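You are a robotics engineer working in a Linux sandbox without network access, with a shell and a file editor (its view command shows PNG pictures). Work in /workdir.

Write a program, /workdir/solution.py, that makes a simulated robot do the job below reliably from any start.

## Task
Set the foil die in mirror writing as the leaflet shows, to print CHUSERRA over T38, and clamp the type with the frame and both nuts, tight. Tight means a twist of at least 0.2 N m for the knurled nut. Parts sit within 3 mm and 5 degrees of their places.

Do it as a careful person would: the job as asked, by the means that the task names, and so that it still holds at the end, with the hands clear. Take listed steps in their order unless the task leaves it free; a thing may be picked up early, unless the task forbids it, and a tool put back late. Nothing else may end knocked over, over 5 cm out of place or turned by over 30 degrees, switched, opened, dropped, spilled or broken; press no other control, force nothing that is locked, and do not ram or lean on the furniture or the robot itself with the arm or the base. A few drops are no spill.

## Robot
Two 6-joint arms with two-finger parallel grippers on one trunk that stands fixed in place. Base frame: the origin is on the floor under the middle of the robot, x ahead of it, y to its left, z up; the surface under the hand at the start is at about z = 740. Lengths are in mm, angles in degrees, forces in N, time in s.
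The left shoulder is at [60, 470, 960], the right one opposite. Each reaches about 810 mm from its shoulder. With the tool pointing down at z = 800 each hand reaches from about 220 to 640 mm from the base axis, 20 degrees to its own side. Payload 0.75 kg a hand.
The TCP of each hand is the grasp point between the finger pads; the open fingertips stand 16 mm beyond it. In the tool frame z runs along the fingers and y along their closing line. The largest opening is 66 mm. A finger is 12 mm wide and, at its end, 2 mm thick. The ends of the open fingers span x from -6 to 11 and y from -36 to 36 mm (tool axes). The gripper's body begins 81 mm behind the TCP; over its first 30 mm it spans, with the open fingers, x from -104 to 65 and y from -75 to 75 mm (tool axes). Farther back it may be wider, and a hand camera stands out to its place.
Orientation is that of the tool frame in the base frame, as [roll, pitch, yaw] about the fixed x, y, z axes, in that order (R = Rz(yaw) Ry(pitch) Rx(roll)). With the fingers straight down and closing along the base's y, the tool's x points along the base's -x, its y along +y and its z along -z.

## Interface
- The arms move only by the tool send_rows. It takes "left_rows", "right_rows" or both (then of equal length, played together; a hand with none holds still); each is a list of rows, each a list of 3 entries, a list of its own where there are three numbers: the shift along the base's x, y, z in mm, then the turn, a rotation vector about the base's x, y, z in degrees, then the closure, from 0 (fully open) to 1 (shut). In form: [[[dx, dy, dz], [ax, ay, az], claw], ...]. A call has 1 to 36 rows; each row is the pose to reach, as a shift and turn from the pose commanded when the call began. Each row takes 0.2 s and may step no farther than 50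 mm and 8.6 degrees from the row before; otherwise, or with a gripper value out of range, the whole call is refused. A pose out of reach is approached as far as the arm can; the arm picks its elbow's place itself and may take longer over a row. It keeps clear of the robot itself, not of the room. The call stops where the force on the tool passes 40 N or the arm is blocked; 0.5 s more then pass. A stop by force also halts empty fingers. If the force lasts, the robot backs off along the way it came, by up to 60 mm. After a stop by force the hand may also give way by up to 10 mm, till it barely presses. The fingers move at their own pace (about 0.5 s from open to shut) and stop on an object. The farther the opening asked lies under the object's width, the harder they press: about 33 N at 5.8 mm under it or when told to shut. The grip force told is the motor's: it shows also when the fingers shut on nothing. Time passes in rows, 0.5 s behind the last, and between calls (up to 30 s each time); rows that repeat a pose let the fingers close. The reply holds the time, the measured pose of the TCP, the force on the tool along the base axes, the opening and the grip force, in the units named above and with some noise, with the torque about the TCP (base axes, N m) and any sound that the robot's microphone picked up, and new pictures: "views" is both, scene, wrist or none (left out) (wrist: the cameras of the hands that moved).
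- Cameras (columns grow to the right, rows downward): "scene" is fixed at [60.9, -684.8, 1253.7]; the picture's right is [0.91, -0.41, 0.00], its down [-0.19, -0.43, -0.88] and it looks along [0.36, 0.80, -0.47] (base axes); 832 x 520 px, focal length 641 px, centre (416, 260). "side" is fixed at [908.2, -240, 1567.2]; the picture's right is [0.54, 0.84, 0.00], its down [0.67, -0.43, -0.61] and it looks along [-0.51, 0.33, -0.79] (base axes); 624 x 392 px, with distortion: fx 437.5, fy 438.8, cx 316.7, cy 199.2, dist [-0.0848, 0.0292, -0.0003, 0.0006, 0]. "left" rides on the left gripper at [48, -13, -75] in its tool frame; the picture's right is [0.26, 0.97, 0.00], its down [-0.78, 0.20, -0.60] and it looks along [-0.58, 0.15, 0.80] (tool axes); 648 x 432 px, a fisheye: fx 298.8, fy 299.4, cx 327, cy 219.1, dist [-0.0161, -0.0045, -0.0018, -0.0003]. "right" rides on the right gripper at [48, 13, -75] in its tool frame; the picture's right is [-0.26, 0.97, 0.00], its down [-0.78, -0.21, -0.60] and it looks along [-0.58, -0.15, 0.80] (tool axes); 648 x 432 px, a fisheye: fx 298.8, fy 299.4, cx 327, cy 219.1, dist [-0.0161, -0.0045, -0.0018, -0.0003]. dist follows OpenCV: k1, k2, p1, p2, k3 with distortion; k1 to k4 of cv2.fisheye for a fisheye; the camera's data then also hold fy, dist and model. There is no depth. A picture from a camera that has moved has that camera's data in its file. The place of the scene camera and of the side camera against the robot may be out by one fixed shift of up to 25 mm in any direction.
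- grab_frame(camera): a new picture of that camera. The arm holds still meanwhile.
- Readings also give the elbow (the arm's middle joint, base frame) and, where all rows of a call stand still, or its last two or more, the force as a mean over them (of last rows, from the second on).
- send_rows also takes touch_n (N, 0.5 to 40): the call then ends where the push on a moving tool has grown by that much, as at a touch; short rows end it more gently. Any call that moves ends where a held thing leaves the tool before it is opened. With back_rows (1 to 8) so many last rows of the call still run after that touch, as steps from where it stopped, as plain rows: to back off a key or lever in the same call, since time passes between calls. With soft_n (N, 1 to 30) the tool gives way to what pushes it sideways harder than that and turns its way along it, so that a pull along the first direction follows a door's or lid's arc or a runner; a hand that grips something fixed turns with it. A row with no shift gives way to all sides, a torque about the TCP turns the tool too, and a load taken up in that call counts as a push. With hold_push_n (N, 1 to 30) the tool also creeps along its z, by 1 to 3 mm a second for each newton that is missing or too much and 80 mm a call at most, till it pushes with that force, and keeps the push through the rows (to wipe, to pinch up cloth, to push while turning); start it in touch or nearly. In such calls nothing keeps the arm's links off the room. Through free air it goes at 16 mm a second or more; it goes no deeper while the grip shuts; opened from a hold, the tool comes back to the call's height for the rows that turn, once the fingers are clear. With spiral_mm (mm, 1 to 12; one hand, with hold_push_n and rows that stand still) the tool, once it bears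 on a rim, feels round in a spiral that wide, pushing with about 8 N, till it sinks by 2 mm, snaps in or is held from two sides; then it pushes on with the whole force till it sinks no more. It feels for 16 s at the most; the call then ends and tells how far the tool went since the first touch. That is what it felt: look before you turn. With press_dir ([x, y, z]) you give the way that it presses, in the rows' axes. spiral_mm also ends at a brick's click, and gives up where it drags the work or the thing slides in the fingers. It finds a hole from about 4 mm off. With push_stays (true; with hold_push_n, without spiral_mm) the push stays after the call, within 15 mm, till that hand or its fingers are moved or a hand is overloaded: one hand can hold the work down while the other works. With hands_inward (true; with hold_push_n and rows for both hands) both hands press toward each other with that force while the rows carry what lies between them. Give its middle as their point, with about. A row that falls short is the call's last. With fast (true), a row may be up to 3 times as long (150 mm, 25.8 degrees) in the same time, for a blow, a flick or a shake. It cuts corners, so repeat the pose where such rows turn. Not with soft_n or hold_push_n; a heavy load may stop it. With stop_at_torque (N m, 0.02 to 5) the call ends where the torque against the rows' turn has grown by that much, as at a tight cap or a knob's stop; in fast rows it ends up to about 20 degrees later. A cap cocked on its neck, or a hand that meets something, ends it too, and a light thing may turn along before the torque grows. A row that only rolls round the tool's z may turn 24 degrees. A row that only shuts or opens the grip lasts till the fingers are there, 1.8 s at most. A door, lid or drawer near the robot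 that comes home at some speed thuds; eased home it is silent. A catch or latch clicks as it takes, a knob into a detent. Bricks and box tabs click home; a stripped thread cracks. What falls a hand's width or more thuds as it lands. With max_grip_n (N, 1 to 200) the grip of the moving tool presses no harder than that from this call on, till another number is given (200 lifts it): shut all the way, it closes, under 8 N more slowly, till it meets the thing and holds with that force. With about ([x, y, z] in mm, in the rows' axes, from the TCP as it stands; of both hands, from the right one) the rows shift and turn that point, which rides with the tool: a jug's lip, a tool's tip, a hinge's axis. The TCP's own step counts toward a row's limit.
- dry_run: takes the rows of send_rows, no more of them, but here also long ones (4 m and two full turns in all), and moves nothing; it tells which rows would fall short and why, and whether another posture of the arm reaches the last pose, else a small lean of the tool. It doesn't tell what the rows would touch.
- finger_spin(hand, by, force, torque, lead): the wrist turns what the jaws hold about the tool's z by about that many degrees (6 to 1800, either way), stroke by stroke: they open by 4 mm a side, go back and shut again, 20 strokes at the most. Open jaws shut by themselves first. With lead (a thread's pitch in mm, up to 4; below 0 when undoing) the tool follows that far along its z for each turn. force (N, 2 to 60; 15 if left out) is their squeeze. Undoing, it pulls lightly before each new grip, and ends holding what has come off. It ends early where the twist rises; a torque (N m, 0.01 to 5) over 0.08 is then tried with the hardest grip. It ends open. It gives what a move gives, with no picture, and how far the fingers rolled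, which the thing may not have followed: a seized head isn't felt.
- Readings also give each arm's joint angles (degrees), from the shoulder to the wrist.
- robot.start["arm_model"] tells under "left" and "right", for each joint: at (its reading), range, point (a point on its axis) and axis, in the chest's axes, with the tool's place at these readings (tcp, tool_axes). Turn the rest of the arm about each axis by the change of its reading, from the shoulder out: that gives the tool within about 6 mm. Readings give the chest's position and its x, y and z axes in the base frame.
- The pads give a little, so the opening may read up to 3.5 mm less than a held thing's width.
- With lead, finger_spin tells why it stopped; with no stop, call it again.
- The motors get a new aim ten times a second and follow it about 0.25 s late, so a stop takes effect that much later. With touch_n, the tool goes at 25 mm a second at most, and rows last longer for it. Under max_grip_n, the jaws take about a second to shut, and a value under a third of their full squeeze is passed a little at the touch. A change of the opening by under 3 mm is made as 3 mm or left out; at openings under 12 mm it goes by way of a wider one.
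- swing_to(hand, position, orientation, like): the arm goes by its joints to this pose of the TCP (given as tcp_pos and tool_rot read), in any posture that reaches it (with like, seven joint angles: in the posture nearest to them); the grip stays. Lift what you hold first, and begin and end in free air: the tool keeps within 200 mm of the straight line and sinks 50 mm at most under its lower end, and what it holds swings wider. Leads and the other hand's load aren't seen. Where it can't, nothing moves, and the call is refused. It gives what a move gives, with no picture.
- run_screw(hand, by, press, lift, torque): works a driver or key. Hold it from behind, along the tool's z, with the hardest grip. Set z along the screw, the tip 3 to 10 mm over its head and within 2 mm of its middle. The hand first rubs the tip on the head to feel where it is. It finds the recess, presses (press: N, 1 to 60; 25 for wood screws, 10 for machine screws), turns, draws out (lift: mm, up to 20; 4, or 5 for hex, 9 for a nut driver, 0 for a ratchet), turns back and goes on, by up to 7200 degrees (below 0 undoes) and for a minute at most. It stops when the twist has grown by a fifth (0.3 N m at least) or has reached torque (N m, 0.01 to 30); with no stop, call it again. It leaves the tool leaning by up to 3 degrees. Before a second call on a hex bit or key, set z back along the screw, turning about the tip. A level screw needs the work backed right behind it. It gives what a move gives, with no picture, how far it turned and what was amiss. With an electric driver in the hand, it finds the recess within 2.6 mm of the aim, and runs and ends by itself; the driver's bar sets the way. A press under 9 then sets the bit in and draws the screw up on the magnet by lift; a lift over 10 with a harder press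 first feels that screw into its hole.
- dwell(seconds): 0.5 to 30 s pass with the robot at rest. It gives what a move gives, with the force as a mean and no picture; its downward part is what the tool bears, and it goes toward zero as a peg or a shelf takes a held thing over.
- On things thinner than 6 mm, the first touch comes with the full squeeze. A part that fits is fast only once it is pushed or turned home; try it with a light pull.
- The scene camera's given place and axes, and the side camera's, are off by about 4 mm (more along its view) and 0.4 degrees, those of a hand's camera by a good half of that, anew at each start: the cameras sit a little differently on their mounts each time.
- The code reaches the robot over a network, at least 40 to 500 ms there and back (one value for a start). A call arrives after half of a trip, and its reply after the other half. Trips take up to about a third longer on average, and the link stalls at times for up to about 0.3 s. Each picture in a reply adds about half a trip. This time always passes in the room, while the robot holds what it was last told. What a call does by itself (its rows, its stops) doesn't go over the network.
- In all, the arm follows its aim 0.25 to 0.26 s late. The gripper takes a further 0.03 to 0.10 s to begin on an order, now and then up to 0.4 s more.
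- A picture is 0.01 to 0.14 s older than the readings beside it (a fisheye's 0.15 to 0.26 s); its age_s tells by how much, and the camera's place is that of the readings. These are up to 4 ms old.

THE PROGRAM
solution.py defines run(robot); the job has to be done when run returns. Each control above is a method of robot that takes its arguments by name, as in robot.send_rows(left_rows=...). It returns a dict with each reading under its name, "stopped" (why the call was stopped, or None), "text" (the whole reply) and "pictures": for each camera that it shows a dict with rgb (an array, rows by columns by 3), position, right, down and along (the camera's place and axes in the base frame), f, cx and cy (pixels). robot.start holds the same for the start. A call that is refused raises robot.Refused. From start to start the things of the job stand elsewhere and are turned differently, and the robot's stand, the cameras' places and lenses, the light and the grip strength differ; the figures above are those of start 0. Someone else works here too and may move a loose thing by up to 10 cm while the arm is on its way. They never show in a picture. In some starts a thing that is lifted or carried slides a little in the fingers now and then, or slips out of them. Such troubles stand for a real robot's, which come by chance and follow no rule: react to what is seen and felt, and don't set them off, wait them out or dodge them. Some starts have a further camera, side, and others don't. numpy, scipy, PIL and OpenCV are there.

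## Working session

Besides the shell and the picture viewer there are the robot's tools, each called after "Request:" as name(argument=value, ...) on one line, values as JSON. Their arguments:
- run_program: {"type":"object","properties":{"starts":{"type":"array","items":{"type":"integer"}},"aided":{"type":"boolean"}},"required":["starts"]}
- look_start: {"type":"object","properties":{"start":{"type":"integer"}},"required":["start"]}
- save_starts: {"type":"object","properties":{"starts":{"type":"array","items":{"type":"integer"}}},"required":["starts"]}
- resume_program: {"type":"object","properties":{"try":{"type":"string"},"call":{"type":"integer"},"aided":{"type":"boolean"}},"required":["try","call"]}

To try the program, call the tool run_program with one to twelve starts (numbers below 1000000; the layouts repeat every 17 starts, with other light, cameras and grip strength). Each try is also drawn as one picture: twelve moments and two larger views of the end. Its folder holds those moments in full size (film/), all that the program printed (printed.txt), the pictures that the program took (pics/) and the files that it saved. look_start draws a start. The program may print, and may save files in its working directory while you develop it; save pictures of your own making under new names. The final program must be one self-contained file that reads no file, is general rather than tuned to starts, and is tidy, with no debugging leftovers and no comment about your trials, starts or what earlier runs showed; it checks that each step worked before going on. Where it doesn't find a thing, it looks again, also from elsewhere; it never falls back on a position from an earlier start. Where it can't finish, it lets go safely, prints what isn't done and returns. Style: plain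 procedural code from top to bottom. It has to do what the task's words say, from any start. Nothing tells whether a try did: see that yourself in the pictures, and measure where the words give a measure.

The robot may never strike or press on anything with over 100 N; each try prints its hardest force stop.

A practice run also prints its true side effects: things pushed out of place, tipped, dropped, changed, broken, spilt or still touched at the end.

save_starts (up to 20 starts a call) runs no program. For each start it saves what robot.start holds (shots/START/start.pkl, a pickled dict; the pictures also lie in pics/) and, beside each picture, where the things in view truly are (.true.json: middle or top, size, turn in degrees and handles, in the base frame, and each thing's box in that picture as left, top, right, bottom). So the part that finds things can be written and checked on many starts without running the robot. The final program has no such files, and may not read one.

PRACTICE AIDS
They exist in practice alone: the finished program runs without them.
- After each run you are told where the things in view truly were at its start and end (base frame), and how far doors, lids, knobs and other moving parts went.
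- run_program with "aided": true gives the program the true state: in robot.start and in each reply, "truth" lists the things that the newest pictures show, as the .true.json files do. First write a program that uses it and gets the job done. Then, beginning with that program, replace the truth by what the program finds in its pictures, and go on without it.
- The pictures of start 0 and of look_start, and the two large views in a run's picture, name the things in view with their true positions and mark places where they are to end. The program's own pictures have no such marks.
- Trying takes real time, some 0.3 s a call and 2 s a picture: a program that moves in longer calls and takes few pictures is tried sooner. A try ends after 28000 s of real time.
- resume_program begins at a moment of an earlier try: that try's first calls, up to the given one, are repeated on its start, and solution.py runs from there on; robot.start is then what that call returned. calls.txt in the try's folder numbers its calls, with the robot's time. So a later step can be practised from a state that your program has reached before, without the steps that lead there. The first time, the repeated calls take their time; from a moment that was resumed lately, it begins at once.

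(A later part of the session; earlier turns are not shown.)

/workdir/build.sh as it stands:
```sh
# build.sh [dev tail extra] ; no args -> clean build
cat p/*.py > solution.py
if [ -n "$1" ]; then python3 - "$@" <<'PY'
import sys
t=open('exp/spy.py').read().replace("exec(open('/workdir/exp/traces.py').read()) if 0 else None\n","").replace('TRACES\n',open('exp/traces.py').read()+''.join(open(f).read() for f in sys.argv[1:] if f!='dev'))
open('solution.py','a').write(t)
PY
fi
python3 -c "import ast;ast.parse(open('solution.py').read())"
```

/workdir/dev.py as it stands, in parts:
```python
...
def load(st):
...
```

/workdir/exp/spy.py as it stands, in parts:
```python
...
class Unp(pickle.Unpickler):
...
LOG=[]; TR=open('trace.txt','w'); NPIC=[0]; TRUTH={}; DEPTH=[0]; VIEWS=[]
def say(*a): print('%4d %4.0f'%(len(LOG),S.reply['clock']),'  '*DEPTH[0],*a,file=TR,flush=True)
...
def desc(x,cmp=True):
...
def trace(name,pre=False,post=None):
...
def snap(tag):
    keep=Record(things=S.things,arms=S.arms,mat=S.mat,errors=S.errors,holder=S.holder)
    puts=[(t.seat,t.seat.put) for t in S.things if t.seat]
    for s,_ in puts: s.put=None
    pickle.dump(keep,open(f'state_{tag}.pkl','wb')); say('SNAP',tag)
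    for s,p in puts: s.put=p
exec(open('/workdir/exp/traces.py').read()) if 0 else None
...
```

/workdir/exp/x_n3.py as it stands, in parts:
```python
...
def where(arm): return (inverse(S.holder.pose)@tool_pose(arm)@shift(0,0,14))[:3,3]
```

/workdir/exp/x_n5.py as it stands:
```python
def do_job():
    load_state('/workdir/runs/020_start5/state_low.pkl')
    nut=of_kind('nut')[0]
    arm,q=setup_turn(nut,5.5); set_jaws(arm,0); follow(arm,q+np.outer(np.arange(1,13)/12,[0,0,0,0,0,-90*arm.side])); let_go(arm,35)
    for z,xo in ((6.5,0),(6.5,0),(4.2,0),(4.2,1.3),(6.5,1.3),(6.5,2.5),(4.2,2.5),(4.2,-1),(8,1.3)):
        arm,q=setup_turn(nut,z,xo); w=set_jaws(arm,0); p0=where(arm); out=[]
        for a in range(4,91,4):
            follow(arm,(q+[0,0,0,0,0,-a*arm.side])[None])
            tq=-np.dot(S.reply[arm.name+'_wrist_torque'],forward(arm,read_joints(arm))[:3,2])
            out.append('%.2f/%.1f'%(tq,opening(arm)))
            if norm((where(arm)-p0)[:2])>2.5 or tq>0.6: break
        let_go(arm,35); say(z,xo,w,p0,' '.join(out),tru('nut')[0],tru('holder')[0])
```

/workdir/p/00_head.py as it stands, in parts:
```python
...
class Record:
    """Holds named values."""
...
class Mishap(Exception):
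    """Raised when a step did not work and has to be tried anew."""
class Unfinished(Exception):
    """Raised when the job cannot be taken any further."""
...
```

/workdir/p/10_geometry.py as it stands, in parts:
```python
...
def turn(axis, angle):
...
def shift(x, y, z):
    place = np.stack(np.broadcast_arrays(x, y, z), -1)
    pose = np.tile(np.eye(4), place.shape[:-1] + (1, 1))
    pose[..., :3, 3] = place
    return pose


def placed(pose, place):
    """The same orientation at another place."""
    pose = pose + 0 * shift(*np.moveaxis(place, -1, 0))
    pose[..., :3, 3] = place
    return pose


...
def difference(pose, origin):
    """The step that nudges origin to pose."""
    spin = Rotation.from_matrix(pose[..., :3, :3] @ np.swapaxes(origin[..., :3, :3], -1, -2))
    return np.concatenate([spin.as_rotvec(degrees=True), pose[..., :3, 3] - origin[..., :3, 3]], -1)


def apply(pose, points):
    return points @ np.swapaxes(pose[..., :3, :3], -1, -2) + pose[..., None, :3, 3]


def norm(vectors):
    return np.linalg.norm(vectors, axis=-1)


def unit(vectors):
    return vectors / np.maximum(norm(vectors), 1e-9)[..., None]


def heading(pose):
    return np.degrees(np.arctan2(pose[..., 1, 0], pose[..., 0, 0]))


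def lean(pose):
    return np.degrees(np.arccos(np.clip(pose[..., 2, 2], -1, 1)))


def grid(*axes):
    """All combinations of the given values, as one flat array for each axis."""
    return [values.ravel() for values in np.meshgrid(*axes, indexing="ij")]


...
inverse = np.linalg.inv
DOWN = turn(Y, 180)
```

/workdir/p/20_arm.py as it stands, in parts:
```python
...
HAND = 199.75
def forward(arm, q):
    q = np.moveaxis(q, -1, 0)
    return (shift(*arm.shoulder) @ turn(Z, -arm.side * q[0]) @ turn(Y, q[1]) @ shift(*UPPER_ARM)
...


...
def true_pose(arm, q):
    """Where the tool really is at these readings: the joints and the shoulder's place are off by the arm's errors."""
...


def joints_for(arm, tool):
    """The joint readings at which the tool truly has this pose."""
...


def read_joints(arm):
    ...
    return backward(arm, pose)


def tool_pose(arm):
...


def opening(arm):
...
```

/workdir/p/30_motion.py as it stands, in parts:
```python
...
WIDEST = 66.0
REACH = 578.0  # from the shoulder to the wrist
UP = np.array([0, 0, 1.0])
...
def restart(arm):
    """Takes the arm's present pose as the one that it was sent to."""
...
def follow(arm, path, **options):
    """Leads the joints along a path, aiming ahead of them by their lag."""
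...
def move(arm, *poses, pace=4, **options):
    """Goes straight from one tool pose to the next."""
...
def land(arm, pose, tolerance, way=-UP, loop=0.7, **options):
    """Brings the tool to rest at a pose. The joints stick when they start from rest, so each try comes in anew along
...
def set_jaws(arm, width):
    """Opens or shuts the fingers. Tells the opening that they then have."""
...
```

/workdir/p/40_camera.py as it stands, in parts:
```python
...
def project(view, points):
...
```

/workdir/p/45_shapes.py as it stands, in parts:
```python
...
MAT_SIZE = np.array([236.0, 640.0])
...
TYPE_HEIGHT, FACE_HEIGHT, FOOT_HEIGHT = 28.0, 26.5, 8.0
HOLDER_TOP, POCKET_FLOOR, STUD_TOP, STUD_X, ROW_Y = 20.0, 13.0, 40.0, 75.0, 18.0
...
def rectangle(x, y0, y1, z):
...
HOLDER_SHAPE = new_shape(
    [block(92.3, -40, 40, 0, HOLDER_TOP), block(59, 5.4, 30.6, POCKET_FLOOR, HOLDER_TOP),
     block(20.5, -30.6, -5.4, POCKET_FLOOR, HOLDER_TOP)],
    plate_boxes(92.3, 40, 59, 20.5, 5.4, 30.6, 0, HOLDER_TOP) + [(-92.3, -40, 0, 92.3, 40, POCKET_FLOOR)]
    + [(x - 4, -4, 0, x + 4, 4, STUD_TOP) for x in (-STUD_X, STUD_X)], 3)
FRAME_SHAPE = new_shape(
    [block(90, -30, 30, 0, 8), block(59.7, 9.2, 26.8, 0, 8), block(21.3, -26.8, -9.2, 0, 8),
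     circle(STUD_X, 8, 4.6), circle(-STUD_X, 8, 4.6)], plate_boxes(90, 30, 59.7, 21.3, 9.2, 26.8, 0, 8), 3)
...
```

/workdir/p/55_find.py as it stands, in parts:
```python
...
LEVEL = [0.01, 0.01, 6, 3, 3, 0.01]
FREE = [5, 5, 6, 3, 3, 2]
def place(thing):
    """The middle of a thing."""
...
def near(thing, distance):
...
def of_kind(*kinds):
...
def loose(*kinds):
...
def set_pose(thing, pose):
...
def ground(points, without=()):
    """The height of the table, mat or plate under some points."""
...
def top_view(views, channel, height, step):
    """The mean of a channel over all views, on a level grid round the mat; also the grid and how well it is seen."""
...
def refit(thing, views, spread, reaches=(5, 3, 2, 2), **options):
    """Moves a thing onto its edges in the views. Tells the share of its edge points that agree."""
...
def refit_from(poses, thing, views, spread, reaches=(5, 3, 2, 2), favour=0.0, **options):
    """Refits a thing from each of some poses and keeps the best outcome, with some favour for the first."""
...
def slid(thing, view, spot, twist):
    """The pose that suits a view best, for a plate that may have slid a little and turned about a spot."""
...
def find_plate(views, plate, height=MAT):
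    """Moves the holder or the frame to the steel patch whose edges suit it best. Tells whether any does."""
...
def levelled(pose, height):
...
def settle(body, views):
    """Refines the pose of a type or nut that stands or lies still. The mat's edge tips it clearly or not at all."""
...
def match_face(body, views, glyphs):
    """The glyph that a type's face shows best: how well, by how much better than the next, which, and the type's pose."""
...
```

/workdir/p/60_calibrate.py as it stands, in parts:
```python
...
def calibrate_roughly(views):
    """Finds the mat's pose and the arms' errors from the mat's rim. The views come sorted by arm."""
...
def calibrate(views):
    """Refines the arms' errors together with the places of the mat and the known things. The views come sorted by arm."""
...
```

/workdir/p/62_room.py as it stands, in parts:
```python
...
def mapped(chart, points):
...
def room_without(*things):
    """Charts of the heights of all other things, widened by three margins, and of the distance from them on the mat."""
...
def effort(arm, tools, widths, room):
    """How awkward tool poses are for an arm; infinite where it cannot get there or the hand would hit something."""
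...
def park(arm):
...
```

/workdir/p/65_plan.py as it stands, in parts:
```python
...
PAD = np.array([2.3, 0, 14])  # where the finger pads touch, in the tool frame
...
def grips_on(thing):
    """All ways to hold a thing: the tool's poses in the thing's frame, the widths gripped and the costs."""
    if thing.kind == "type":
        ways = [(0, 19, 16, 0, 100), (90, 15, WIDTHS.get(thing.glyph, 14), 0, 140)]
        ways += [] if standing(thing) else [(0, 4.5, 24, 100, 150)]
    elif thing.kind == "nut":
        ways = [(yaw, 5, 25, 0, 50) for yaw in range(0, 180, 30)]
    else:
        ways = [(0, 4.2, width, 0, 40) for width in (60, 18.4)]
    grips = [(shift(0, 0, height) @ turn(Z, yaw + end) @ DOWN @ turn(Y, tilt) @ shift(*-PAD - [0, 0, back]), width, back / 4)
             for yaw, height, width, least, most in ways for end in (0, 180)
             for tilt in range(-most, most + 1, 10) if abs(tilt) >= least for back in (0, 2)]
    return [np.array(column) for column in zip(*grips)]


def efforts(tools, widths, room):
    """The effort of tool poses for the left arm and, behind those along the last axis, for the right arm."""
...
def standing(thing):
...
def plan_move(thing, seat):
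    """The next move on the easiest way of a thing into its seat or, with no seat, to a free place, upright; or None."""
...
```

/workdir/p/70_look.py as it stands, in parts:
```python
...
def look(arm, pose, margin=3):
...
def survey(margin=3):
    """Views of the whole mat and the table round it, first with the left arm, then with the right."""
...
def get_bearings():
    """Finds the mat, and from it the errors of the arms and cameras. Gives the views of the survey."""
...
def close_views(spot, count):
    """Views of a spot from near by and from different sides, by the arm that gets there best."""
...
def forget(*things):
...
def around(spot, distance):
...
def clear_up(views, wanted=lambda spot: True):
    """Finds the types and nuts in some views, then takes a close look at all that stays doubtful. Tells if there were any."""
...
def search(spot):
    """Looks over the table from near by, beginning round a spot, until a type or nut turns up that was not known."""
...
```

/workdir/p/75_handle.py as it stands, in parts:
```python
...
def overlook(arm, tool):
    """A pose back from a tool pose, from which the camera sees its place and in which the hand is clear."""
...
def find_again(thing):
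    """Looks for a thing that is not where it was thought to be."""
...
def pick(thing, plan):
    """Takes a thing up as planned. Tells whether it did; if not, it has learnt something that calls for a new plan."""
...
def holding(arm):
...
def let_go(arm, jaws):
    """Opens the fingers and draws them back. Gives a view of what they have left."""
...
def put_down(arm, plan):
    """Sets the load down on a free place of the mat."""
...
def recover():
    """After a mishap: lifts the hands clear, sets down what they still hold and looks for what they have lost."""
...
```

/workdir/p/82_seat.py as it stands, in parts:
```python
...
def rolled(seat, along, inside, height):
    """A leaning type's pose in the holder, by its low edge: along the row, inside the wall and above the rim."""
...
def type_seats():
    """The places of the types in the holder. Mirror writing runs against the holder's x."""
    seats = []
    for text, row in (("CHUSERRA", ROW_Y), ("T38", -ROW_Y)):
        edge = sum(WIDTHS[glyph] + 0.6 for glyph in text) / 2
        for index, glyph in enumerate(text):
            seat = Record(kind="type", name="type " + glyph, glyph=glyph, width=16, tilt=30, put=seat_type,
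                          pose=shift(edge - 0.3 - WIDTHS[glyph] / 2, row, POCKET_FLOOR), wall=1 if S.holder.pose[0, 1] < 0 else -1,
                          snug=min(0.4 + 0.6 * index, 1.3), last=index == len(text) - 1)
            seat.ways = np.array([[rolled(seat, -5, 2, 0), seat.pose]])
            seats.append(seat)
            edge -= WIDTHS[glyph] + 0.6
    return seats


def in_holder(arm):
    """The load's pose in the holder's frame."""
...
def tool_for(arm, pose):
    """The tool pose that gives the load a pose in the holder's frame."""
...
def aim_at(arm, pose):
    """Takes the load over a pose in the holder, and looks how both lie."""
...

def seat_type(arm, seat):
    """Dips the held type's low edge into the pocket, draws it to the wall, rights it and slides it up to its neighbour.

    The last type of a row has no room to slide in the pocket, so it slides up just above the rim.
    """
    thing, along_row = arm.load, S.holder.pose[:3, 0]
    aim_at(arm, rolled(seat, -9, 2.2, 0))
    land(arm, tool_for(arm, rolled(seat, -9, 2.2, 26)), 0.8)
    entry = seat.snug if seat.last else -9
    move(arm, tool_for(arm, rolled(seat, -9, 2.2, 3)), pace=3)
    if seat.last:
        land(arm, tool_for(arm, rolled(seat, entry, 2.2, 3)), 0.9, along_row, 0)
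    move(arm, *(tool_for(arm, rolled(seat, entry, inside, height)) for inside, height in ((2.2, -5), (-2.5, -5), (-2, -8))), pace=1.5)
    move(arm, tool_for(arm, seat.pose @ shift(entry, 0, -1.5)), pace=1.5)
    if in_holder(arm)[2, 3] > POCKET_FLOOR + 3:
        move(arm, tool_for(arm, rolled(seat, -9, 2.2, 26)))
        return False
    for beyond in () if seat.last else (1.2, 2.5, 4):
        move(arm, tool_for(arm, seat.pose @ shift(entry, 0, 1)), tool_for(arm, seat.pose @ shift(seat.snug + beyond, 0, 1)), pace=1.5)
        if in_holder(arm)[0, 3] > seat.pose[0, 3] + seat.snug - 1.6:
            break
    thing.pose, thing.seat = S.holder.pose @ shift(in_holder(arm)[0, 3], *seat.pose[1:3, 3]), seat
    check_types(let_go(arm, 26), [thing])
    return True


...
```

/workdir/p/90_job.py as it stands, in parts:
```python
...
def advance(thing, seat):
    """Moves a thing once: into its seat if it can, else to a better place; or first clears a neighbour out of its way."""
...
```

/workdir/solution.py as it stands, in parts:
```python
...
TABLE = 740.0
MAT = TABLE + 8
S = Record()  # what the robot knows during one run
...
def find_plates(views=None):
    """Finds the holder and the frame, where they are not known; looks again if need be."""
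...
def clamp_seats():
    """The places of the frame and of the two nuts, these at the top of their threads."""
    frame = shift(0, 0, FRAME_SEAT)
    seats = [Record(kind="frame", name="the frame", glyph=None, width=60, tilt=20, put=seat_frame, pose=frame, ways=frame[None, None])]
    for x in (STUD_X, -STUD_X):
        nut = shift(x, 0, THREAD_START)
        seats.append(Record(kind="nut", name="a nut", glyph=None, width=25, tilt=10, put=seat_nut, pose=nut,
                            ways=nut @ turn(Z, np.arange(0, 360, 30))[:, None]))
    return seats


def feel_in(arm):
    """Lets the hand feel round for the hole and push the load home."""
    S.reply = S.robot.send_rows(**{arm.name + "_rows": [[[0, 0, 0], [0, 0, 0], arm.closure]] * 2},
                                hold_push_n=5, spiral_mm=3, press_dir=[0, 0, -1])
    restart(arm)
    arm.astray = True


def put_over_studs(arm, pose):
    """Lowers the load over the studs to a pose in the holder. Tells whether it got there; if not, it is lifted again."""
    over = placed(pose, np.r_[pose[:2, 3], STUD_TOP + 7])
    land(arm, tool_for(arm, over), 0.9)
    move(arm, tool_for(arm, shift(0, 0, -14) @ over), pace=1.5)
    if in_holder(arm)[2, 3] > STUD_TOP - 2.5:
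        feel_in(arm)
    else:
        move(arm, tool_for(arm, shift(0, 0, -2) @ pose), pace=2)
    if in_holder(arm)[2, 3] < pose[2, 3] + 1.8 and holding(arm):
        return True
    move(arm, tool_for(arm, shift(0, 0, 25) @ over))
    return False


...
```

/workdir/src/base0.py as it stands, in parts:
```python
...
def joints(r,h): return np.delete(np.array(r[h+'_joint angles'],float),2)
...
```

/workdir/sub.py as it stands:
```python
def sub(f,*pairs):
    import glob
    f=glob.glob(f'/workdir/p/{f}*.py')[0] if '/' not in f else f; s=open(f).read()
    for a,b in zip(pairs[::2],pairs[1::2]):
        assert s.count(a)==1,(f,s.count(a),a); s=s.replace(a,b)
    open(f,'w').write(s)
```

```bash
cd /workdir && rm -rf p_old6 && cp -r p p_old6 && cat > /tmp/e1.py <<'EOF'
from sub import sub
# ---- look
sub('70','''    aims = [joints_for(arm, arm.goal) for arm in S.arms]
    calibrate_roughly(views)
    calibrate(views, [S.mat])
    for arm, q in zip(S.arms, aims):
        arm.goal = true_pose(arm, q)
    return views
''','''    calibrate_roughly(views)
    calibrate(views)
    for arm in S.arms:
        arm.goal = tool_pose(arm)
    return views
''',
'''def examine(spot):''','''def locate(plate, views):
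    """Finds the holder or the frame in some views or, failing that, in a new survey. The frame may lie on the studs."""
    heights = [MAT] if plate is S.holder or S.holder not in S.things else [MAT, MAT + STUD_TOP + 1]
    forget(plate)
    for _ in range(3):
        if views and any(find_plate(views, plate, height) for height in heights):
            S.things.append(plate)
            return
        views = survey()
    raise Unfinished("the " + plate.kind + " was not found")


def examine(spot):''')
sub('55','''    for height in (TABLE + 7, MAT + 7, MAT + 20):
        brass, points, weights = top_view(views, "solid", height, 2)
        brass = np.minimum(brass, top_view(views, "brass", height, 2)[0] + 0.9)
        brass = cv2.GaussianBlur(brass * (weights > 0.1) - np.float32(weights <= 0.1), (0, 0), 2)
        peaks = (brass == cv2.dilate(brass, np.ones((9, 9)))) & (brass > 0.3) & (ground(points) < height) & (mapped(fixtures, points) < height)
''','''    for height in (TABLE + 7, MAT + 7, MAT + 20, MAT + 31):
        brass, points, weights = top_view(views, "solid", height, 2)
        brass = np.minimum(brass, top_view(views, "brass", height, 2)[0] + 0.9)
        brass = cv2.GaussianBlur(brass * (weights > 0.1) - np.float32(weights <= 0.1), (0, 0), 2)
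        possible = (np.abs(height - 15 - ground(points)) < 15) & (mapped(fixtures, points) < height)
        peaks = (brass == cv2.dilate(brass, np.ones((9, 9)))) & (brass > 0.3) & possible
''')
# ---- handle
sub('75','''        if score < 0.7 or glyph != thing.glyph:
            return False
        thing.pose = pose
    elif thing.kind == "nut":
        refit(thing, [view], FREE if thing.tipped else LEVEL, (10, 7, 5))
    settle(thing, [view])
''','''        if score < 0.7 or glyph != thing.glyph:
            return False
        thing.pose = pose
        settle(thing, [view])
        return True
    if thing.kind == "nut":
        refit(thing, [view], FREE if thing.tipped else LEVEL, (10, 7, 5))
    settle(thing, [view])
''',
'''    spot = place(thing)
    forget(thing)
    if thing.kind == "frame":
        find_plates()
    elif not examine(spot):
        search(np.r_[spot[:2], MAT + 10])

''','''    spot = place(thing)
    if thing.kind in ("holder", "frame"):
        locate(thing, close_views(spot + 70 * UP, 3))
    else:
        forget(thing)
        if not examine(spot):
            search(np.r_[spot[:2], MAT + 10])


def close_on(arm, tool, width):
    """Comes in along the fingers to a tool pose and shuts them. Tells whether they meet something of about that width."""
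    land(arm, tool @ shift(0, 0, -20), 0.9, tool[:3, 2])
    move(arm, tool, pace=3)
    return abs(set_jaws(arm, 0) + 0.9 - width) < 2.8


def pull(arm, step, tolerance):
    """Slides what the fingers hold by a level step, making up for the give of the joints. Tells how far it went."""
    start = tool_pose(arm)[:3, 3]
    for _ in range(3):
        missing = (start + step - tool_pose(arm)[:3, 3]) * [1, 1, 0]
        if norm(missing) > tolerance:
            move(arm, shift(*missing) @ arm.goal)
    move(arm, tool_pose(arm))
    return (tool_pose(arm)[:3, 3] - start) * [1, 1, 0]

''',
'''    land(arm, tool @ shift(0, 0, -20), 0.9, tool[:3, 2])
    move(arm, tool, pace=3)
    x, _, z = (inverse(tool_pose(arm)) @ tool)[:3, 3]
    if abs(set_jaws(arm, 0) + 0.9 - plan.width) > 2.8:
        let_go(arm, plan.jaws)
        find_again(thing)
        return False
''','''    if not close_on(arm, tool, plan.width):
        let_go(arm, plan.jaws)
        find_again(thing)
        return False
    x, _, z = (inverse(tool_pose(arm)) @ tool)[:3, 3]
''',
'''    trials = []
    for x, z, swing in [(0, 0, 0), (3, 0, 0), (-3, 0, 0), (0, 3, 0), (0, 6, 0), (0, 0, 12), (0, 0, -12)]:
        thing.pose = tool @ shift(*PAD + [x, 0, z]) @ turn(Y, swing) @ shift(*-PAD) @ arm.hold
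        share = refit(thing, [view], [1, 5, 1, 2, 0.4, 2], (7, 5, 3, 2, 2), axes=tool, pivot=apply(tool, PAD[None])[0])
        trials.append((share - 0.03 * bool(trials), thing.pose))
    thing.pose = max(trials, key=lambda trial: trial[0])[1]
''','''    poses = [tool @ shift(*PAD + [x, 0, z]) @ turn(Y, swing) @ shift(*-PAD) @ arm.hold
             for x, z, swing in [(0, 0, 0), (3, 0, 0), (-3, 0, 0), (0, 3, 0), (0, 6, 0), (0, 0, 12), (0, 0, -12)]]
    refit_from(poses, thing, [view], [1, 5, 1, 2, 0.4, 2], (7, 5, 3, 2, 2), 0.03, axes=tool, pivot=apply(tool, PAD[None])[0])
''',
'''            thing.pose[2, 3] = MAT
            find_again(thing)
''','''            thing.pose[2, 3] = MAT
            find_again(thing)
    if S.holder.moved:
        find_again(S.holder)
        S.holder.moved = False
''')
EOF
python3 /tmp/e1.py
cat > p/80_holder.py <<'EOF'
# ---------------------------------------------------------------- the holder

STUDS = np.array([(STUD_X, 0, 31), (-STUD_X, 0, 31)])
SPARES = ("6", "B", "O")


def see_holder(view, spot, twist=4):
    """Finds the holder's pose as this arm has to reckon with it near a spot, about which it may have turned."""
    set_pose(S.holder, levelled(S.holder.pose, MAT))
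    known = S.holder.pose
    poses = [known, slid(S.holder, view, spot, twist)]
    if refit_from(poses, S.holder, [view], [0.2, 0.2, 2, 3, 3, 1.5], (9, 6, 4, 2.5, 2, 2), 0.08, pivot=spot) < 0.3:
        set_pose(S.holder, known)
        S.holder.moved = True
        raise Mishap("the holder is not where it was")


def stud_reach(poses):
    """How far the nearer arm has to reach to stand upright over the worse of the two studs."""
    wrists = apply(poses, STUDS) + (HAND - PAD[2]) * UP
    return np.min([norm(wrists - arm.shoulder - arm.error[6:]) for arm in S.arms], 0).max(-1)


def way_of_holder(targets):
    """Poses that the holder passes on its way to some targets."""
    step = difference(targets, S.holder.pose)
    return np.stack([shift(*(step[:, 3:] * share).T) @ S.holder.pose @ turn(Z, step[:, 2] * share) for share in (0.25, 0.5, 0.75, 1)], 1)


def gap_to_holder(thing, ways):
    points = apply(inverse(ways), apply(thing.pose, thing.shape.points[::9]))
    return norm(np.maximum(np.abs(points[..., :2]) - HOLDER_SHAPE.points.max(0)[:2], 0)).min((1, 2))


def holder_target():
    """The nearest place on the mat where the arms reach both studs, with the least in the way."""
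    x, y, yaw = grid(np.arange(-200, 61, 10), np.arange(-200, 201, 10), np.arange(-30, 31, 10))
    poses = shift(x, y, 0) @ levelled(S.holder.pose, MAT) @ turn(Z, yaw)
    overhang = lambda points: (np.abs(apply(inverse(S.mat.pose) @ poses, points)[..., :2]) - MAT_SIZE / 2).max((1, 2))
    poses = poses[(overhang(STUDS) < -12) & (overhang(np.zeros((1, 3))) < -20) & (stud_reach(poses) < REACH - 16)]
    if not len(poses):
        raise Unfinished("no place where the holder is in reach")
    cost = norm(apply(poses, STUDS) - apply(S.holder.pose, STUDS)).mean(1) + 2 * np.maximum(overhang(corners_of_holder()) + 8, 0)
    for thing in loose("type", "nut", "frame"):
        gap = gap_to_holder(thing, way_of_holder(poses))
        cost += np.maximum(30 - gap, 0) * 20 if thing.glyph in SPARES else 25 * (gap < 16)
    return poses[cost.argmin()]


def drag(end, step):
    """Slides one end of the holder over the mat by its stud, with the fingers closing along the way if they can."""
    stud = apply(S.holder.pose, STUDS)[end]
    yaw, tilt = grid(np.arange(0, 360, 15), np.arange(-45, 46, 5))
    grips = turn(Z, yaw) @ DOWN @ turn(Y, tilt) @ shift(*-PAD)
    cost = (efforts(shift(*stud) @ grips, 22, room_without()) + efforts(shift(*stud + 1.4 * step) @ grips, 22, room_without(S.holder))
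            - np.tile(np.abs(grips[:, :3, 1] @ unit(step)), 2))
    if np.isinf(cost.min()):
        raise Unfinished("the holder's studs are out of reach")
    arm, grip = S.arms[cost.argmin() // len(grips)], grips[cost.argmin() % len(grips)]
    set_jaws(arm, 22)
    view = look(arm, overlook(arm, shift(*stud) @ grip))
    see_holder(view, stud)
    if not clear_up([view], around(stud + step, 110)):
        if close_on(arm, shift(*apply(S.holder.pose, STUDS)[end]) @ grip, 8.4):
            set_pose(S.holder, shift(*pull(arm, step, 4)) @ S.holder.pose)
        see_holder(let_go(arm, 22), apply(S.holder.pose, STUDS)[end], 20)


def holder_in_reach():
    """One step of walking the holder, stud by stud, to where the arms reach it; its way is cleared first. Tells if it is there."""
    if stud_reach(S.holder.pose) < REACH - (10 if S.holder.target is not None else 4):
        S.holder.target, S.reserved = None, []
        return True
    if S.holder.target is None:
        S.holder.target = holder_target()
    way = way_of_holder(S.holder.target[None])
    S.reserved = list(apply(way[0], rectangle(102, -52, 52, HOLDER_TOP)[:, 0]))
    in_the_way = [thing for thing in loose("type", "nut", "frame") if thing.glyph not in SPARES and gap_to_holder(thing, way)[0] < 16]
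    if in_the_way:
        advance(in_the_way[0], None)
    else:
        steps = (apply(S.holder.target, STUDS) - apply(S.holder.pose, STUDS)) * [1, 1, 0]
        end = norm(steps).argmax()
        drag(end, unit(steps[end]) * np.clip(norm(steps[end]), 10, 30))
    return False


EOF
sed -i 's/overhang(corners_of_holder())/overhang(HOLDER_SHAPE.boxes.reshape(-1, 3))/' p/80_holder.py
python3 - <<'EOF'
import re
s=open('/workdir/p/82_seat.py').read()
i=s.index('def seat_type')
s=s[:i]+'''def seat_type(arm, seat, attempt):
    """Dips the held type's low edge into the pocket, draws it to the wall, rights it and slides it up to its neighbour.

    The last type of a row has no room to slide in the pocket, so it slides up just above the rim.
    """
    thing, along_row = arm.load, S.holder.pose[:3, 0]
    aim_at(arm, rolled(seat, -9, 2.2, 0))
    land(arm, tool_for(arm, rolled(seat, -9, 2.2, 26)), 0.8)
    entry = 2 + attempt if seat.last else -9
    move(arm, tool_for(arm, rolled(seat, -9, 2.2, 3)), pace=3)
    if seat.last:
        land(arm, tool_for(arm, rolled(seat, entry, 2.2, 3)), 9, along_row, 0)
    move(arm, *(tool_for(arm, rolled(seat, entry, inside, height)) for inside, height in ((2.2, -5), (-2.5, -5), (-2, -8))), pace=1.5)
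    move(arm, tool_for(arm, seat.pose @ shift(entry, 0, -1.5)), pace=1.5)
    if in_holder(arm)[2, 3] > POCKET_FLOOR + 3:
        move(arm, tool_for(arm, rolled(seat, -9, 2.2, 26)))
        return False
    if seat.last:
        move(arm, tool_for(arm, seat.pose @ shift(0, 0, 1)), pace=1.5)
    for beyond in () if seat.last else (1.2, 2.5, 4):
        move(arm, tool_for(arm, seat.pose @ shift(entry, 0, 1)), tool_for(arm, seat.pose @ shift(seat.snug + beyond, 0, 1)), pace=1.5)
        if in_holder(arm)[0, 3] > seat.pose[0, 3] + seat.snug - 1.6:
            break
    thing.pose, thing.seat = S.holder.pose @ shift(in_holder(arm)[0, 3], *seat.pose[1:3, 3]), seat
    check_type(thing, let_go(arm, 26))
    return True


def offset(thing):
    """How far a seated type stands from its place, along its row."""
    return (inverse(S.holder.pose @ thing.seat.pose) @ thing.pose)[0, 3]


def see_type(thing, view):
    """Measures where a type stands in its pocket. Tells whether the view shows it there."""
    score, _, _, pose = match_face(thing, [view], [thing.glyph])
    x, y, _ = (inverse(S.holder.pose @ thing.seat.pose) @ pose)[:3, 3]
    there = score > 0.7 and abs(y) < 1.8 and abs(x) < 6
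    if there:
        thing.pose = S.holder.pose @ thing.seat.pose @ shift(x, 0, 0)
    return there


def check_type(thing, view=None):
    """Makes sure that a type stands in its pocket, from further views if need be. If not, it counts as loose again."""
    for views in (lambda: [view] if view else [], lambda: close_views(place(thing) + 15 * UP, 3)):
        for one in views():
            see_holder(one, place(thing))
            if see_type(thing, one):
                return
    thing.seat = None
    find_again(thing)


def slide_type(thing):
    """Grips a seated type again and slides it to its place."""
    grips, widths, _ = grips_on(thing)
    cost = np.where(np.tile(widths == 16, 2), efforts(thing.pose @ grips, 26, room_without(thing)), np.inf)
    if np.isinf(cost.min()):
        raise Unfinished("a type in the holder cannot be gripped")
    arm, grip = S.arms[cost.argmin() // len(grips)], grips[cost.argmin() % len(grips)]
    set_jaws(arm, 26)
    check_type(thing, look(arm, overlook(arm, thing.pose @ grip)))
    if thing.seat and not arm.parked:
        if close_on(arm, thing.pose @ grip, 16):
            thing.pose = shift(*pull(arm, -offset(thing) * S.holder.pose[:3, 0], 1)) @ thing.pose
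        check_type(thing, let_go(arm, 26))


'''
open('/workdir/p/82_seat.py','w').write(s)
EOF
```

```text
(no output)
```

```bash
cd /workdir && python3 - <<'EOF'
s=open('/workdir/p/82_seat.py').read()
i=s.index('def see_type')
s=s[:i]+'''def see_type(thing, view):
    """Measures where a type stands in its pocket. Tells whether the view shows it there."""
    see_holder(view, place(thing))
    score, _, _, pose = match_face(thing, [view], [thing.glyph])
    x, y, _ = (inverse(S.holder.pose @ thing.seat.pose) @ pose)[:3, 3]
    there = score > 0.7 and abs(y) < 1.8 and abs(x) < 6
    if there:
        thing.pose = S.holder.pose @ thing.seat.pose @ shift(x, 0, 0)
    return there


def check_type(thing, view):
    """Makes sure that a type stands in its pocket, from further views if need be. If not, it counts as loose again."""
    if not see_type(thing, view) and not any(see_type(thing, other) for other in close_views(place(thing) + 15 * UP, 3)):
        thing.seat = None
        find_again(thing)


def slide_type(thing):
    """Grips a seated type again and slides it to its place."""
    grips, widths, _ = grips_on(thing)
    cost = np.where(np.tile(widths == 16, 2), efforts(thing.pose @ grips, 26, room_without(thing)), np.inf)
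    thing.seat.tolerance += 0.3
    if np.isfinite(cost.min()):
        arm, grip = S.arms[cost.argmin() // len(grips)], grips[cost.argmin() % len(grips)]
        set_jaws(arm, 26)
        if see_type(thing, look(arm, overlook(arm, thing.pose @ grip))):
            if close_on(arm, thing.pose @ grip, 16):
                thing.pose = shift(*pull(arm, -offset(thing) * S.holder.pose[:3, 0], 1)) @ thing.pose
            check_type(thing, let_go(arm, 26))


def rows_in_order(seats):
    """Looks along both rows and slides a type that stands far from its place. Tells whether all stand in theirs."""
    if not all(map(fill, seats)):
        return False
    views = [view for x in (40, 0, -40) for view in close_views(apply(S.holder.pose, np.array([[x, 0, STUD_TOP]]))[0], 1)]
    for thing in [thing for thing in of_kind("type") if thing.seat]:
        check_type(thing, min(views, key=lambda view: norm(project(view, place(thing)) - view.centre + [0, 40])))
        if not thing.seat:
            return False
    worst = max((thing for thing in of_kind("type") if thing.seat), key=lambda thing: abs(offset(thing)) - thing.seat.tolerance)
    if abs(offset(worst)) > worst.seat.tolerance:
        slide_type(worst)
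        return False
    return True


'''
s=s.replace("snug=min(0.4 + 0.6 * index, 1.3), last=index == len(text) - 1)","snug=min(0.4 + 0.6 * index, 1.3), last=index == len(text) - 1, tolerance=2.0)")
open('/workdir/p/82_seat.py','w').write(s)
EOF
cat > p/84_clamp.py <<'EOF'
# ---------------------------------------------------------------- clamping

FRAME_SEAT = POCKET_FLOOR + FOOT_HEIGHT
NUT_SEAT = FRAME_SEAT + 8
THREAD_START = STUD_TOP - 4
NUT_WIDTH, NUT_JAWS = 24.6, 33.0
# Twists at the wrist in N m, which include some friction of its joint: a nut is snug, is tight, is turned no further.
SNUG, TIGHT, UTMOST = 0.19, 0.3, 0.4


def clamp_seats():
    """The places of the frame and of the two nuts, these at the top of their threads."""
    frame = shift(0, 0, FRAME_SEAT)
    seats = [Record(kind="frame", name="the frame", glyph=None, width=60, tilt=20, put=seat_frame, pose=frame, ways=frame[None, None])]
    for x, name in ((STUD_X, "the first nut"), (-STUD_X, "the second nut")):
        nut = shift(x, 0, THREAD_START)
        seats.append(Record(kind="nut", name=name, glyph=None, width=NUT_WIDTH, tilt=10, put=seat_nut, pose=nut,
                            ways=nut @ turn(Z, np.arange(0, 360, 30))[:, None]))
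    return seats


def feel_in(arm):
    """Lets the hand feel round for the hole and push the load home."""
    S.reply = S.robot.send_rows(**{arm.name + "_rows": [[[0, 0, 0], [0, 0, 0], arm.closure]] * 2},
                                hold_push_n=5, spiral_mm=3, press_dir=[0, 0, -1])
    restart(arm)
    arm.astray = True


def put_over_studs(arm, pose):
    """Lowers the load over the studs to a pose in the holder. Tells whether it got there; if not, it is lifted again."""
    over = placed(pose, np.r_[pose[:2, 3], STUD_TOP + 7])
    land(arm, tool_for(arm, over), 0.9)
    move(arm, tool_for(arm, shift(0, 0, -15) @ over), pace=1.5)
    if in_holder(arm)[2, 3] > STUD_TOP - 1.4:
        feel_in(arm)
    elif pose[2, 3] < THREAD_START:
        move(arm, tool_for(arm, shift(0, 0, -3) @ pose), pace=2)
    if in_holder(arm)[2, 3] < pose[2, 3] + 2.6 and holding(arm):
        return True
    move(arm, shift(0, 0, 30) @ arm.goal)
    return False


def height_on_studs(thing, view, likely):
    """How high in the holder a view shows the frame or a nut; infinite if it does not show it over its studs."""
    see_holder(view, place(thing))
    x, lowest = (0, FRAME_SEAT) if thing.kind == "frame" else (thing.seat.pose[0, 3], NUT_SEAT)
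    poses = [S.holder.pose @ shift(x, 0, height) for height in (likely, *np.arange(lowest, STUD_TOP + 3, 4))]
    share = refit_from(poses, thing, [view], [0.5, 0.5, 0.3, 0.4, 0.4, 2], (4, 3, 2, 2), 0.05)
    return (inverse(S.holder.pose) @ thing.pose)[2, 3] if share > 0.3 else np.inf


def sits_at(thing, view, height):
    """Whether the frame or a nut is down on its studs to about a height, by a view or else by further ones."""
    down = lambda one: height_on_studs(thing, one, height) < height + 2.5
    return down(view) or any(map(down, close_views(place(thing) + 15 * UP, 2)))


def seat_frame(arm, seat, attempt):
    frame = arm.load
    aim_at(arm, shift(0, 45 * (-1) ** attempt, 0) @ seat.pose)
    if not put_over_studs(arm, seat.pose):
        return False
    frame.pose = S.holder.pose @ seat.pose
    if sits_at(frame, let_go(arm, WIDEST), FRAME_SEAT):
        frame.pose, frame.seat = S.holder.pose @ seat.pose, seat
    else:
        find_again(frame)
    return True


def seat_nut(arm, seat, attempt):
    nut, ways = arm.load, seat.ways[:, 0]
    pose = ways[effort(arm, tool_for(arm, ways), NUT_JAWS, room_without(nut)).argmin()]
    aim_at(arm, pose)
    if not put_over_studs(arm, pose):
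        return False
    nut.pose, nut.seat = S.holder.pose @ seat.pose, seat
    if not sits_at(nut, let_go(arm, NUT_JAWS), THREAD_START):
        nut.seat = None
        find_again(nut)
    return True


def reach_round(nut, height):
    """Brings open jaws round a nut on its stud, upright. Gives the arm and the angle by which it has room to turn."""
    for span in (90, 45):
        yaws = np.arange(0, 360, 7.5) - np.linspace(0, span, 5)[:, None]
        tools = shift(nut.seat.pose[0, 3], 0, height) @ turn(Z, yaws) @ DOWN @ shift(-0.5, 0, -PAD[2])
        cost = efforts(S.holder.pose @ tools, NUT_JAWS, room_without(nut)).mean(0)
        if np.isfinite(cost.min()):
            arm, tool = S.arms[cost.argmin() // tools.shape[1]], tools[0, cost.argmin() % tools.shape[1]]
            set_jaws(arm, NUT_JAWS)
            see_holder(look(arm, overlook(arm, S.holder.pose @ tool)), place(nut))
            land(arm, S.holder.pose @ shift(0, 0, 16) @ tool, 0.9)
            move(arm, S.holder.pose @ tool, pace=3)
            arm.farthest, arm.direction = read_joints(arm), np.zeros(6)
            return arm, span
    raise Unfinished("the fingers have no room to turn " + nut.seat.name)


def stroke(arm, q, span, limit):
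    """Turns the gripped nut clockwise with the wrist alone, in small steps once it resists. Gives the twist that it reached.

    The stroke ends early at a limit of twist, or where the nut begins to pry the fingers open or to push the hand aside.
    """
    start, angle, twists, narrowest = tool_pose(arm)[:3, 3], 0, [0.0], opening(arm)
    while angle < span:
        angle = min(angle + (15 if limit == SNUG and twists[-1] < SNUG - 0.04 else 4), span)
        follow(arm, q[None] - [0, 0, 0, 0, 0, angle * arm.side])
        twists.append(-forward(arm, read_joints(arm))[:3, 2] @ S.reply[arm.name + "_wrist_torque"])
        narrowest = min(narrowest, opening(arm))
        if np.mean(twists[-2:]) > limit or opening(arm) > narrowest + 0.6 or norm((tool_pose(arm)[:3, 3] - start)[:2]) > 2.5:
            break
    return np.convolve(twists, [0.5, 0.5], "valid").max()


def turn_nut(seat, wanted):
    """One round of strokes on a nut. Tells whether it is down on the frame and has taken the wanted twist."""
    if not fill(seat):
        return False
    nut, twist = next(thing for thing in S.things if thing.seat is seat), 0
    arm, span = reach_round(nut, NUT_SEAT + (7 if wanted == SNUG else 5))
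    q = read_joints(arm)
    for _ in range(8 if wanted == SNUG else 2):
        follow(arm, np.linspace(read_joints(arm)[5], q[5], 8)[:, None] * [0, 0, 0, 0, 0, 1] + q * [1, 1, 1, 1, 1, 0])
        gripped = abs(set_jaws(arm, 0) + 0.9 - NUT_WIDTH) < 2.8
        twist = stroke(arm, q, span, SNUG if wanted == SNUG else UTMOST) if gripped else 0
        set_jaws(arm, NUT_JAWS)
        if not gripped or twist > wanted or norm((tool_pose(arm) - true_pose(arm, q))[:3, 3]) > 2.5:
            break
    view = let_go(arm, NUT_JAWS)
    if not gripped and not sits_at(nut, view, THREAD_START):
        nut.seat = None
        find_again(nut)
    return twist > wanted and sits_at(nut, view, NUT_SEAT)


EOF
sed -i 's/ways = \[(yaw, 5, 25, 0, 50) for yaw/ways = [(yaw, 5, NUT_WIDTH, 0, 50) for yaw/' p/65_plan.py
cat > p/90_job.py <<'EOF'
# ---------------------------------------------------------------- the job

def advance(thing, seat):
    """Moves a thing once: into its seat if it can, else to a better place; or first clears a neighbour out of its way."""
    plan = plan_move(thing, seat if lean(thing.pose) < 45 else None)
    for neighbour in [] if plan else sorted(near(thing, 70), key=lambda other: norm(place(other) - place(thing))):
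        if not plan and neighbour.kind != "holder" and not neighbour.seat and neighbour.glyph not in SPARES:
            thing, plan = neighbour, plan_move(neighbour, None)
    if not plan:
        raise Unfinished("a part cannot be gripped")
    if pick(thing, plan):
        if not plan.seat:
            put_down(plan.arm, plan)
        elif not any(seat.put(plan.arm, seat, attempt) for attempt in range(4)):
            raise Mishap("the part does not go in")


def fill(seat):
    """One step towards having the right part in a seat. Tells whether it is there."""
    if not holder_in_reach():
        return False
    if any(thing.seat is seat for thing in S.things):
        return True
    spot = (S.holder.pose @ seat.pose)[:3, 3]
    matching = [thing for thing in loose(seat.kind) if thing.glyph == seat.glyph]
    unread = [thing for thing in loose("type") if not thing.glyph and seat.kind == "type"]
    if matching:
        advance(min(matching, key=lambda thing: norm(place(thing) - spot)), seat)
    elif any(not thing.examined for thing in unread):
        examine(place(next(thing for thing in unread if not thing.examined)))
    elif any(not standing(thing) for thing in unread):
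        advance(next(thing for thing in unread if not standing(thing)), None)
    elif not search(spot):
        forget(*unread)
    return False


def persist(what, step, *arguments):
    """Repeats a step until it tells that all is done, getting over mishaps on the way."""
    troubled, S.task = False, what
    for _ in range(24):
        try:
            if troubled:
                recover()
                troubled = False
            if step(*arguments):
                return
        except (Mishap, S.robot.Refused):
            troubled = True
    raise Unfinished("too many tries")


def do_job():
    views = get_bearings()
    locate(S.holder, views)
    locate(S.frame, views)
    clear_up(views)
    persist("bringing the holder within reach", holder_in_reach)
    types, (frame, *nuts) = type_seats(), clamp_seats()
    for seat in types:
        persist("setting " + seat.name, fill, seat)
    persist("lining up the type", rows_in_order, types)
    for seat in (frame, *nuts):
        persist("putting on " + seat.name, fill, seat)
    for twist in (SNUG, TIGHT, TIGHT):
        for seat in nuts:
            persist("tightening " + seat.name, turn_nut, seat, twist)


def run(robot):
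    S.robot, S.reply, S.things, S.reserved, S.task = robot, robot.start, [], [], "finding the parts"
    S.arms = [Record(name=name, side=side, shoulder=np.array([60.0, 470 * side, 960]), error=np.zeros(9), bias=np.zeros((2, 6)),
                     direction=np.ones(6), closure=0.0, mat_colour=(0, 0), load=None, parked=True, astray=False)
              for name, side in (("left", 1), ("right", -1))]
    S.holder = Record(kind="holder", shape=HOLDER_SHAPE, pose=np.eye(4), glyph=None, seat=None, target=None, moved=False)
    S.frame = Record(kind="frame", shape=FRAME_SHAPE, pose=np.eye(4), glyph=None, seat=None)
    try:
        do_job()
    except (Unfinished, Mishap, robot.Refused) as trouble:
        print(f"Not done: {S.task} and all that follows ({trouble}).")
    for arm in S.arms:
        park(arm)
EOF
cat > exp/traces.py <<'EOF'
for n in ('examine','search','find_again','put_down','seat_type','seat_frame','seat_nut','drag','recover','advance','locate','slide_type','feel_in'): trace(n,True)
trace('find_bodies',post=lambda r,*a:desc(a[0][-3:])+desc(r))
trace('plan_move',post=lambda r,*a:desc(r))
trace('still_there',post=lambda r,t,v:f'{r} {desc(v)} {desc(t)}')
trace('pick',post=lambda r,t,p:f'{r} width {opening(p.arm)}')
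trace('land',post=lambda r,arm,pose,*a:f'miss {tool_pose(arm)[:3,3]-pose[:3,3]}')
trace('see_load',post=lambda r,arm,v:f'{desc(v)} {desc(arm.load)} hold {arm.hold[:3,3]}')
_rf=refit_from; SHARE=[0]
def refit_from(*a,**k):
    SHARE[0]=_rf(*a,**k); return SHARE[0]
trace('see_holder',post=lambda r,v,*s:f'{desc(v)} {desc(S.holder)} s{SHARE[0]:.2f}')
trace('find_plate',post=lambda r,v,p,h:f'{r} {desc(p)}')
trace('see_type',post=lambda r,t,v:f'{t.glyph} {r} {offset(t):.1f} {desc(v)}')
trace('height_on_studs',post=lambda r,t,v,l:f'{t.kind} {r:.1f} likely {l} s{SHARE[0]:.2f} {desc(v)} {desc(t)}')
trace('in_holder',post=lambda r,*a:desc(r))
trace('stroke',post=lambda r,arm,q,span,l:f'{r:.2f} at {(q-read_joints(arm))[5]*arm.side:.0f}/{span} w {opening(arm)} f {S.reply[arm.name+"_finger_force"]} d{(tool_pose(arm)-true_pose(arm,q))[:3,3]}')
trace('turn_nut',post=lambda r,s,w:f'{s.name} {w} {r}')
trace('holder_target',post=lambda r:f'{desc(r)} yaw {heading(r):.0f} from {desc(S.holder)} mat {desc(S.mat.pose)} {heading(S.mat.pose):.1f}')
_ps=persist
def persist(what,*a):
    say('=====',what); 
    try: _ps(what,*a)
    finally: snap(str(len(LOG)))
EOF
python3 - <<'EOF'
from sub import sub
sub('exp/spy.py','''    keep=Record(things=S.things,arms=S.arms,mat=S.mat,errors=S.errors,holder=S.holder)
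    puts=[(t.seat,t.seat.put) for t in S.things if t.seat]
    for s,_ in puts: s.put=None
    pickle.dump(keep,open(f'state_{tag}.pkl','wb')); say('SNAP',tag)
''','''    keep=Record(things=S.things,arms=S.arms,mat=S.mat,errors=S.errors,holder=S.holder,frame=S.frame,reserved=S.reserved)
    puts=[(t.seat,t.seat.put) for t in S.things if t.seat]
    for s,_ in puts: s.put=None
    pickle.dump(keep,open(f'state_{tag}.pkl','wb'))
''')
EOF
bash build.sh dev; ls -la runs/015_start5/state_types.pkl; du -sh runs; df -h /workdir | tail -1
```

```text
-rw-r--r-- 1 agent agent 264041 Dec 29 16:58 runs/015_start5/state_types.pkl
2.0G	runs
/dev/vda        252G  3.7G   78G   5% /
```

```bash
cd /workdir && python3 - <<'EOF'
from sub import sub
sub('84','''        follow(arm, np.linspace(read_joints(arm)[5], q[5], 8)[:, None] * [0, 0, 0, 0, 0, 1] + q * [1, 1, 1, 1, 1, 0])
''','''        follow(arm, q[None])
''')
sub('90','''def do_job():
    views = get_bearings()
    locate(S.holder, views)
    locate(S.frame, views)
    clear_up(views)
    persist("bringing the holder within reach", holder_in_reach)
    types, (frame, *nuts) = type_seats(), clamp_seats()
    for seat in types:
        persist("setting " + seat.name, fill, seat)
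    persist("lining up the type", rows_in_order, types)
    for seat in (frame, *nuts):
''','''def find_parts():
    views = get_bearings()
    locate(S.holder, views)
    locate(S.frame, views)
    clear_up(views)


def set_die(types, frame, nuts):
    for seat in types:
        persist("setting " + seat.name, fill, seat)
    persist("lining up the type", rows_in_order, types)
    for seat in (frame, *nuts):
''','''        do_job()
''','''        do_job()
''','''

def run(robot):''','''

def do_job():
    find_parts()
    persist("bringing the holder within reach", holder_in_reach)
    frame, *nuts = clamp_seats()
    set_die(type_seats(), frame, nuts)


def run(robot):''')
EOF
cat > exp/x_res.py <<'EOF'
def load_state(f):
    keep=Unp(open(f,'rb')).load(); S.things,S.arms,S.mat,S.errors,S.holder=keep.things,keep.arms,keep.mat,keep.errors,keep.holder
    S.frame=of_kind('frame')[0]; S.reserved=getattr(keep,'reserved',[])
    for k,v in dict(target=None,moved=False).items(): vars(S.holder).setdefault(k,v)
    types=type_seats(); frame,*nuts=clamp_seats()
    for t in S.things:
        if t.seat: t.seat=min([s for s in types+[frame]+nuts if s.kind==t.kind],key=lambda s:norm(s.pose[:3,3]-t.seat.pose[:3,3]))
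    return types,frame,nuts
def tru(name):
    return [(t['centre'],t['yaw'],t['tilt']) for t in TRUTH.get('now',[]) if name in t['name']]
def resume(f):
    types,frame,nuts=load_state(f)
    persist("bringing the holder within reach", holder_in_reach)
    if any(t.seat for t in of_kind('frame')): globals()['rows_in_order']=lambda s:True
    if not any(t.seat for t in S.things): types=type_seats()
    set_die(types,frame,nuts)
EOF
cat > res.sh <<'EOF'
# res.sh statefile [extra]: dev build that resumes from a saved state
echo "def do_job(): resume('/workdir/$1')" > exp/x_go.py
bash build.sh dev exp/x_res.py exp/x_go.py $2
EOF
bash res.sh runs/015_start5/state_types.pkl
```

```text
(no output)
```

Request:
resume_program(try="015_start5", call=361, aided=true)

```text
start 5: the program ran to its end; ended at 3385 s after 863 calls; force stops 0; side effects: none; picture: runs/022_start5/film.png
truly, at the start (base frame, mm): type holder middle [437.0, 80.0, 768.0], turned -90.0 degrees; letter c type middle [511.0, 99.0, 762.0], turned 134.0 degrees; letter h type middle [379.0, 235.0, 762.0], turned -136.0 degrees; letter u type middle [351.0, 17.0, 762.0], turned -154.0 degrees; letter s type middle [338.0, 354.0, 762.0], turned 120.0 degrees; letter e type middle [527.0, 168.0, 762.0], turned 100.0 degrees; letter r type middle [301.0, 61.0, 747.0], turned -180.0 degrees; letter r type middle [332.0, -59.0, 762.0], turned 166.0 degrees; letter a type middle [313.0, -207.0, 754.0], turned -166.0 degrees; letter t type middle [470.0, -42.0, 762.0], turned 9.0 degrees; figure three type middle [382.0, 316.0, 762.0], turned -157.0 degrees; figure eight type middle [547.0, 39.0, 762.0], turned 9.0 degrees; clamp frame middle [546.0, 269.0, 752.0], turned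 -147.0 degrees; knurled nut middle [357.0, 148.0, 753.0], turned -38.0 degrees; knurled nut middle [359.0, -198.0, 753.0], turned -164.0 degrees; figure six type middle [422.0, -65.0, 762.0], turned -90.0 degrees
truly, at the end (base frame, mm): type holder middle [416.0, 85.0, 768.0], turned -106.0 degrees; letter r type middle [443.0, 114.0, 775.0], turned -106.0 degrees; letter r type middle [439.0, 100.0, 775.0], turned -106.0 degrees; letter a type middle [447.0, 128.0, 775.0], turned -106.0 degrees; letter t type middle [395.0, 77.0, 775.0], turned -106.0 degrees; figure three type middle [399.0, 90.0, 775.0], turned -106.0 degrees; figure eight type middle [402.0, 101.0, 775.0], turned -106.0 degrees; clamp frame middle [416.0, 84.0, 773.0], turned -106.0 degrees; knurled nut middle [395.0, 13.0, 782.0], turned 8.0 degrees; knurled nut middle [437.0, 157.0, 782.0], turned -71.0 degrees; letter o type middle [422.0, 319.0, 762.0], turned -90.0 degrees; letter b type middle [357.0, 272.0, 762.0], turned -90.0 degrees; sample sandal middle [630.0, -230.0, 779.0], turned -87.0 degrees; figure six type middle [422.0, -65.0, 762.0], turned -90.0 degrees; type board middle [442.0, 80.0, 744.0], turned -90.0 degrees
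```

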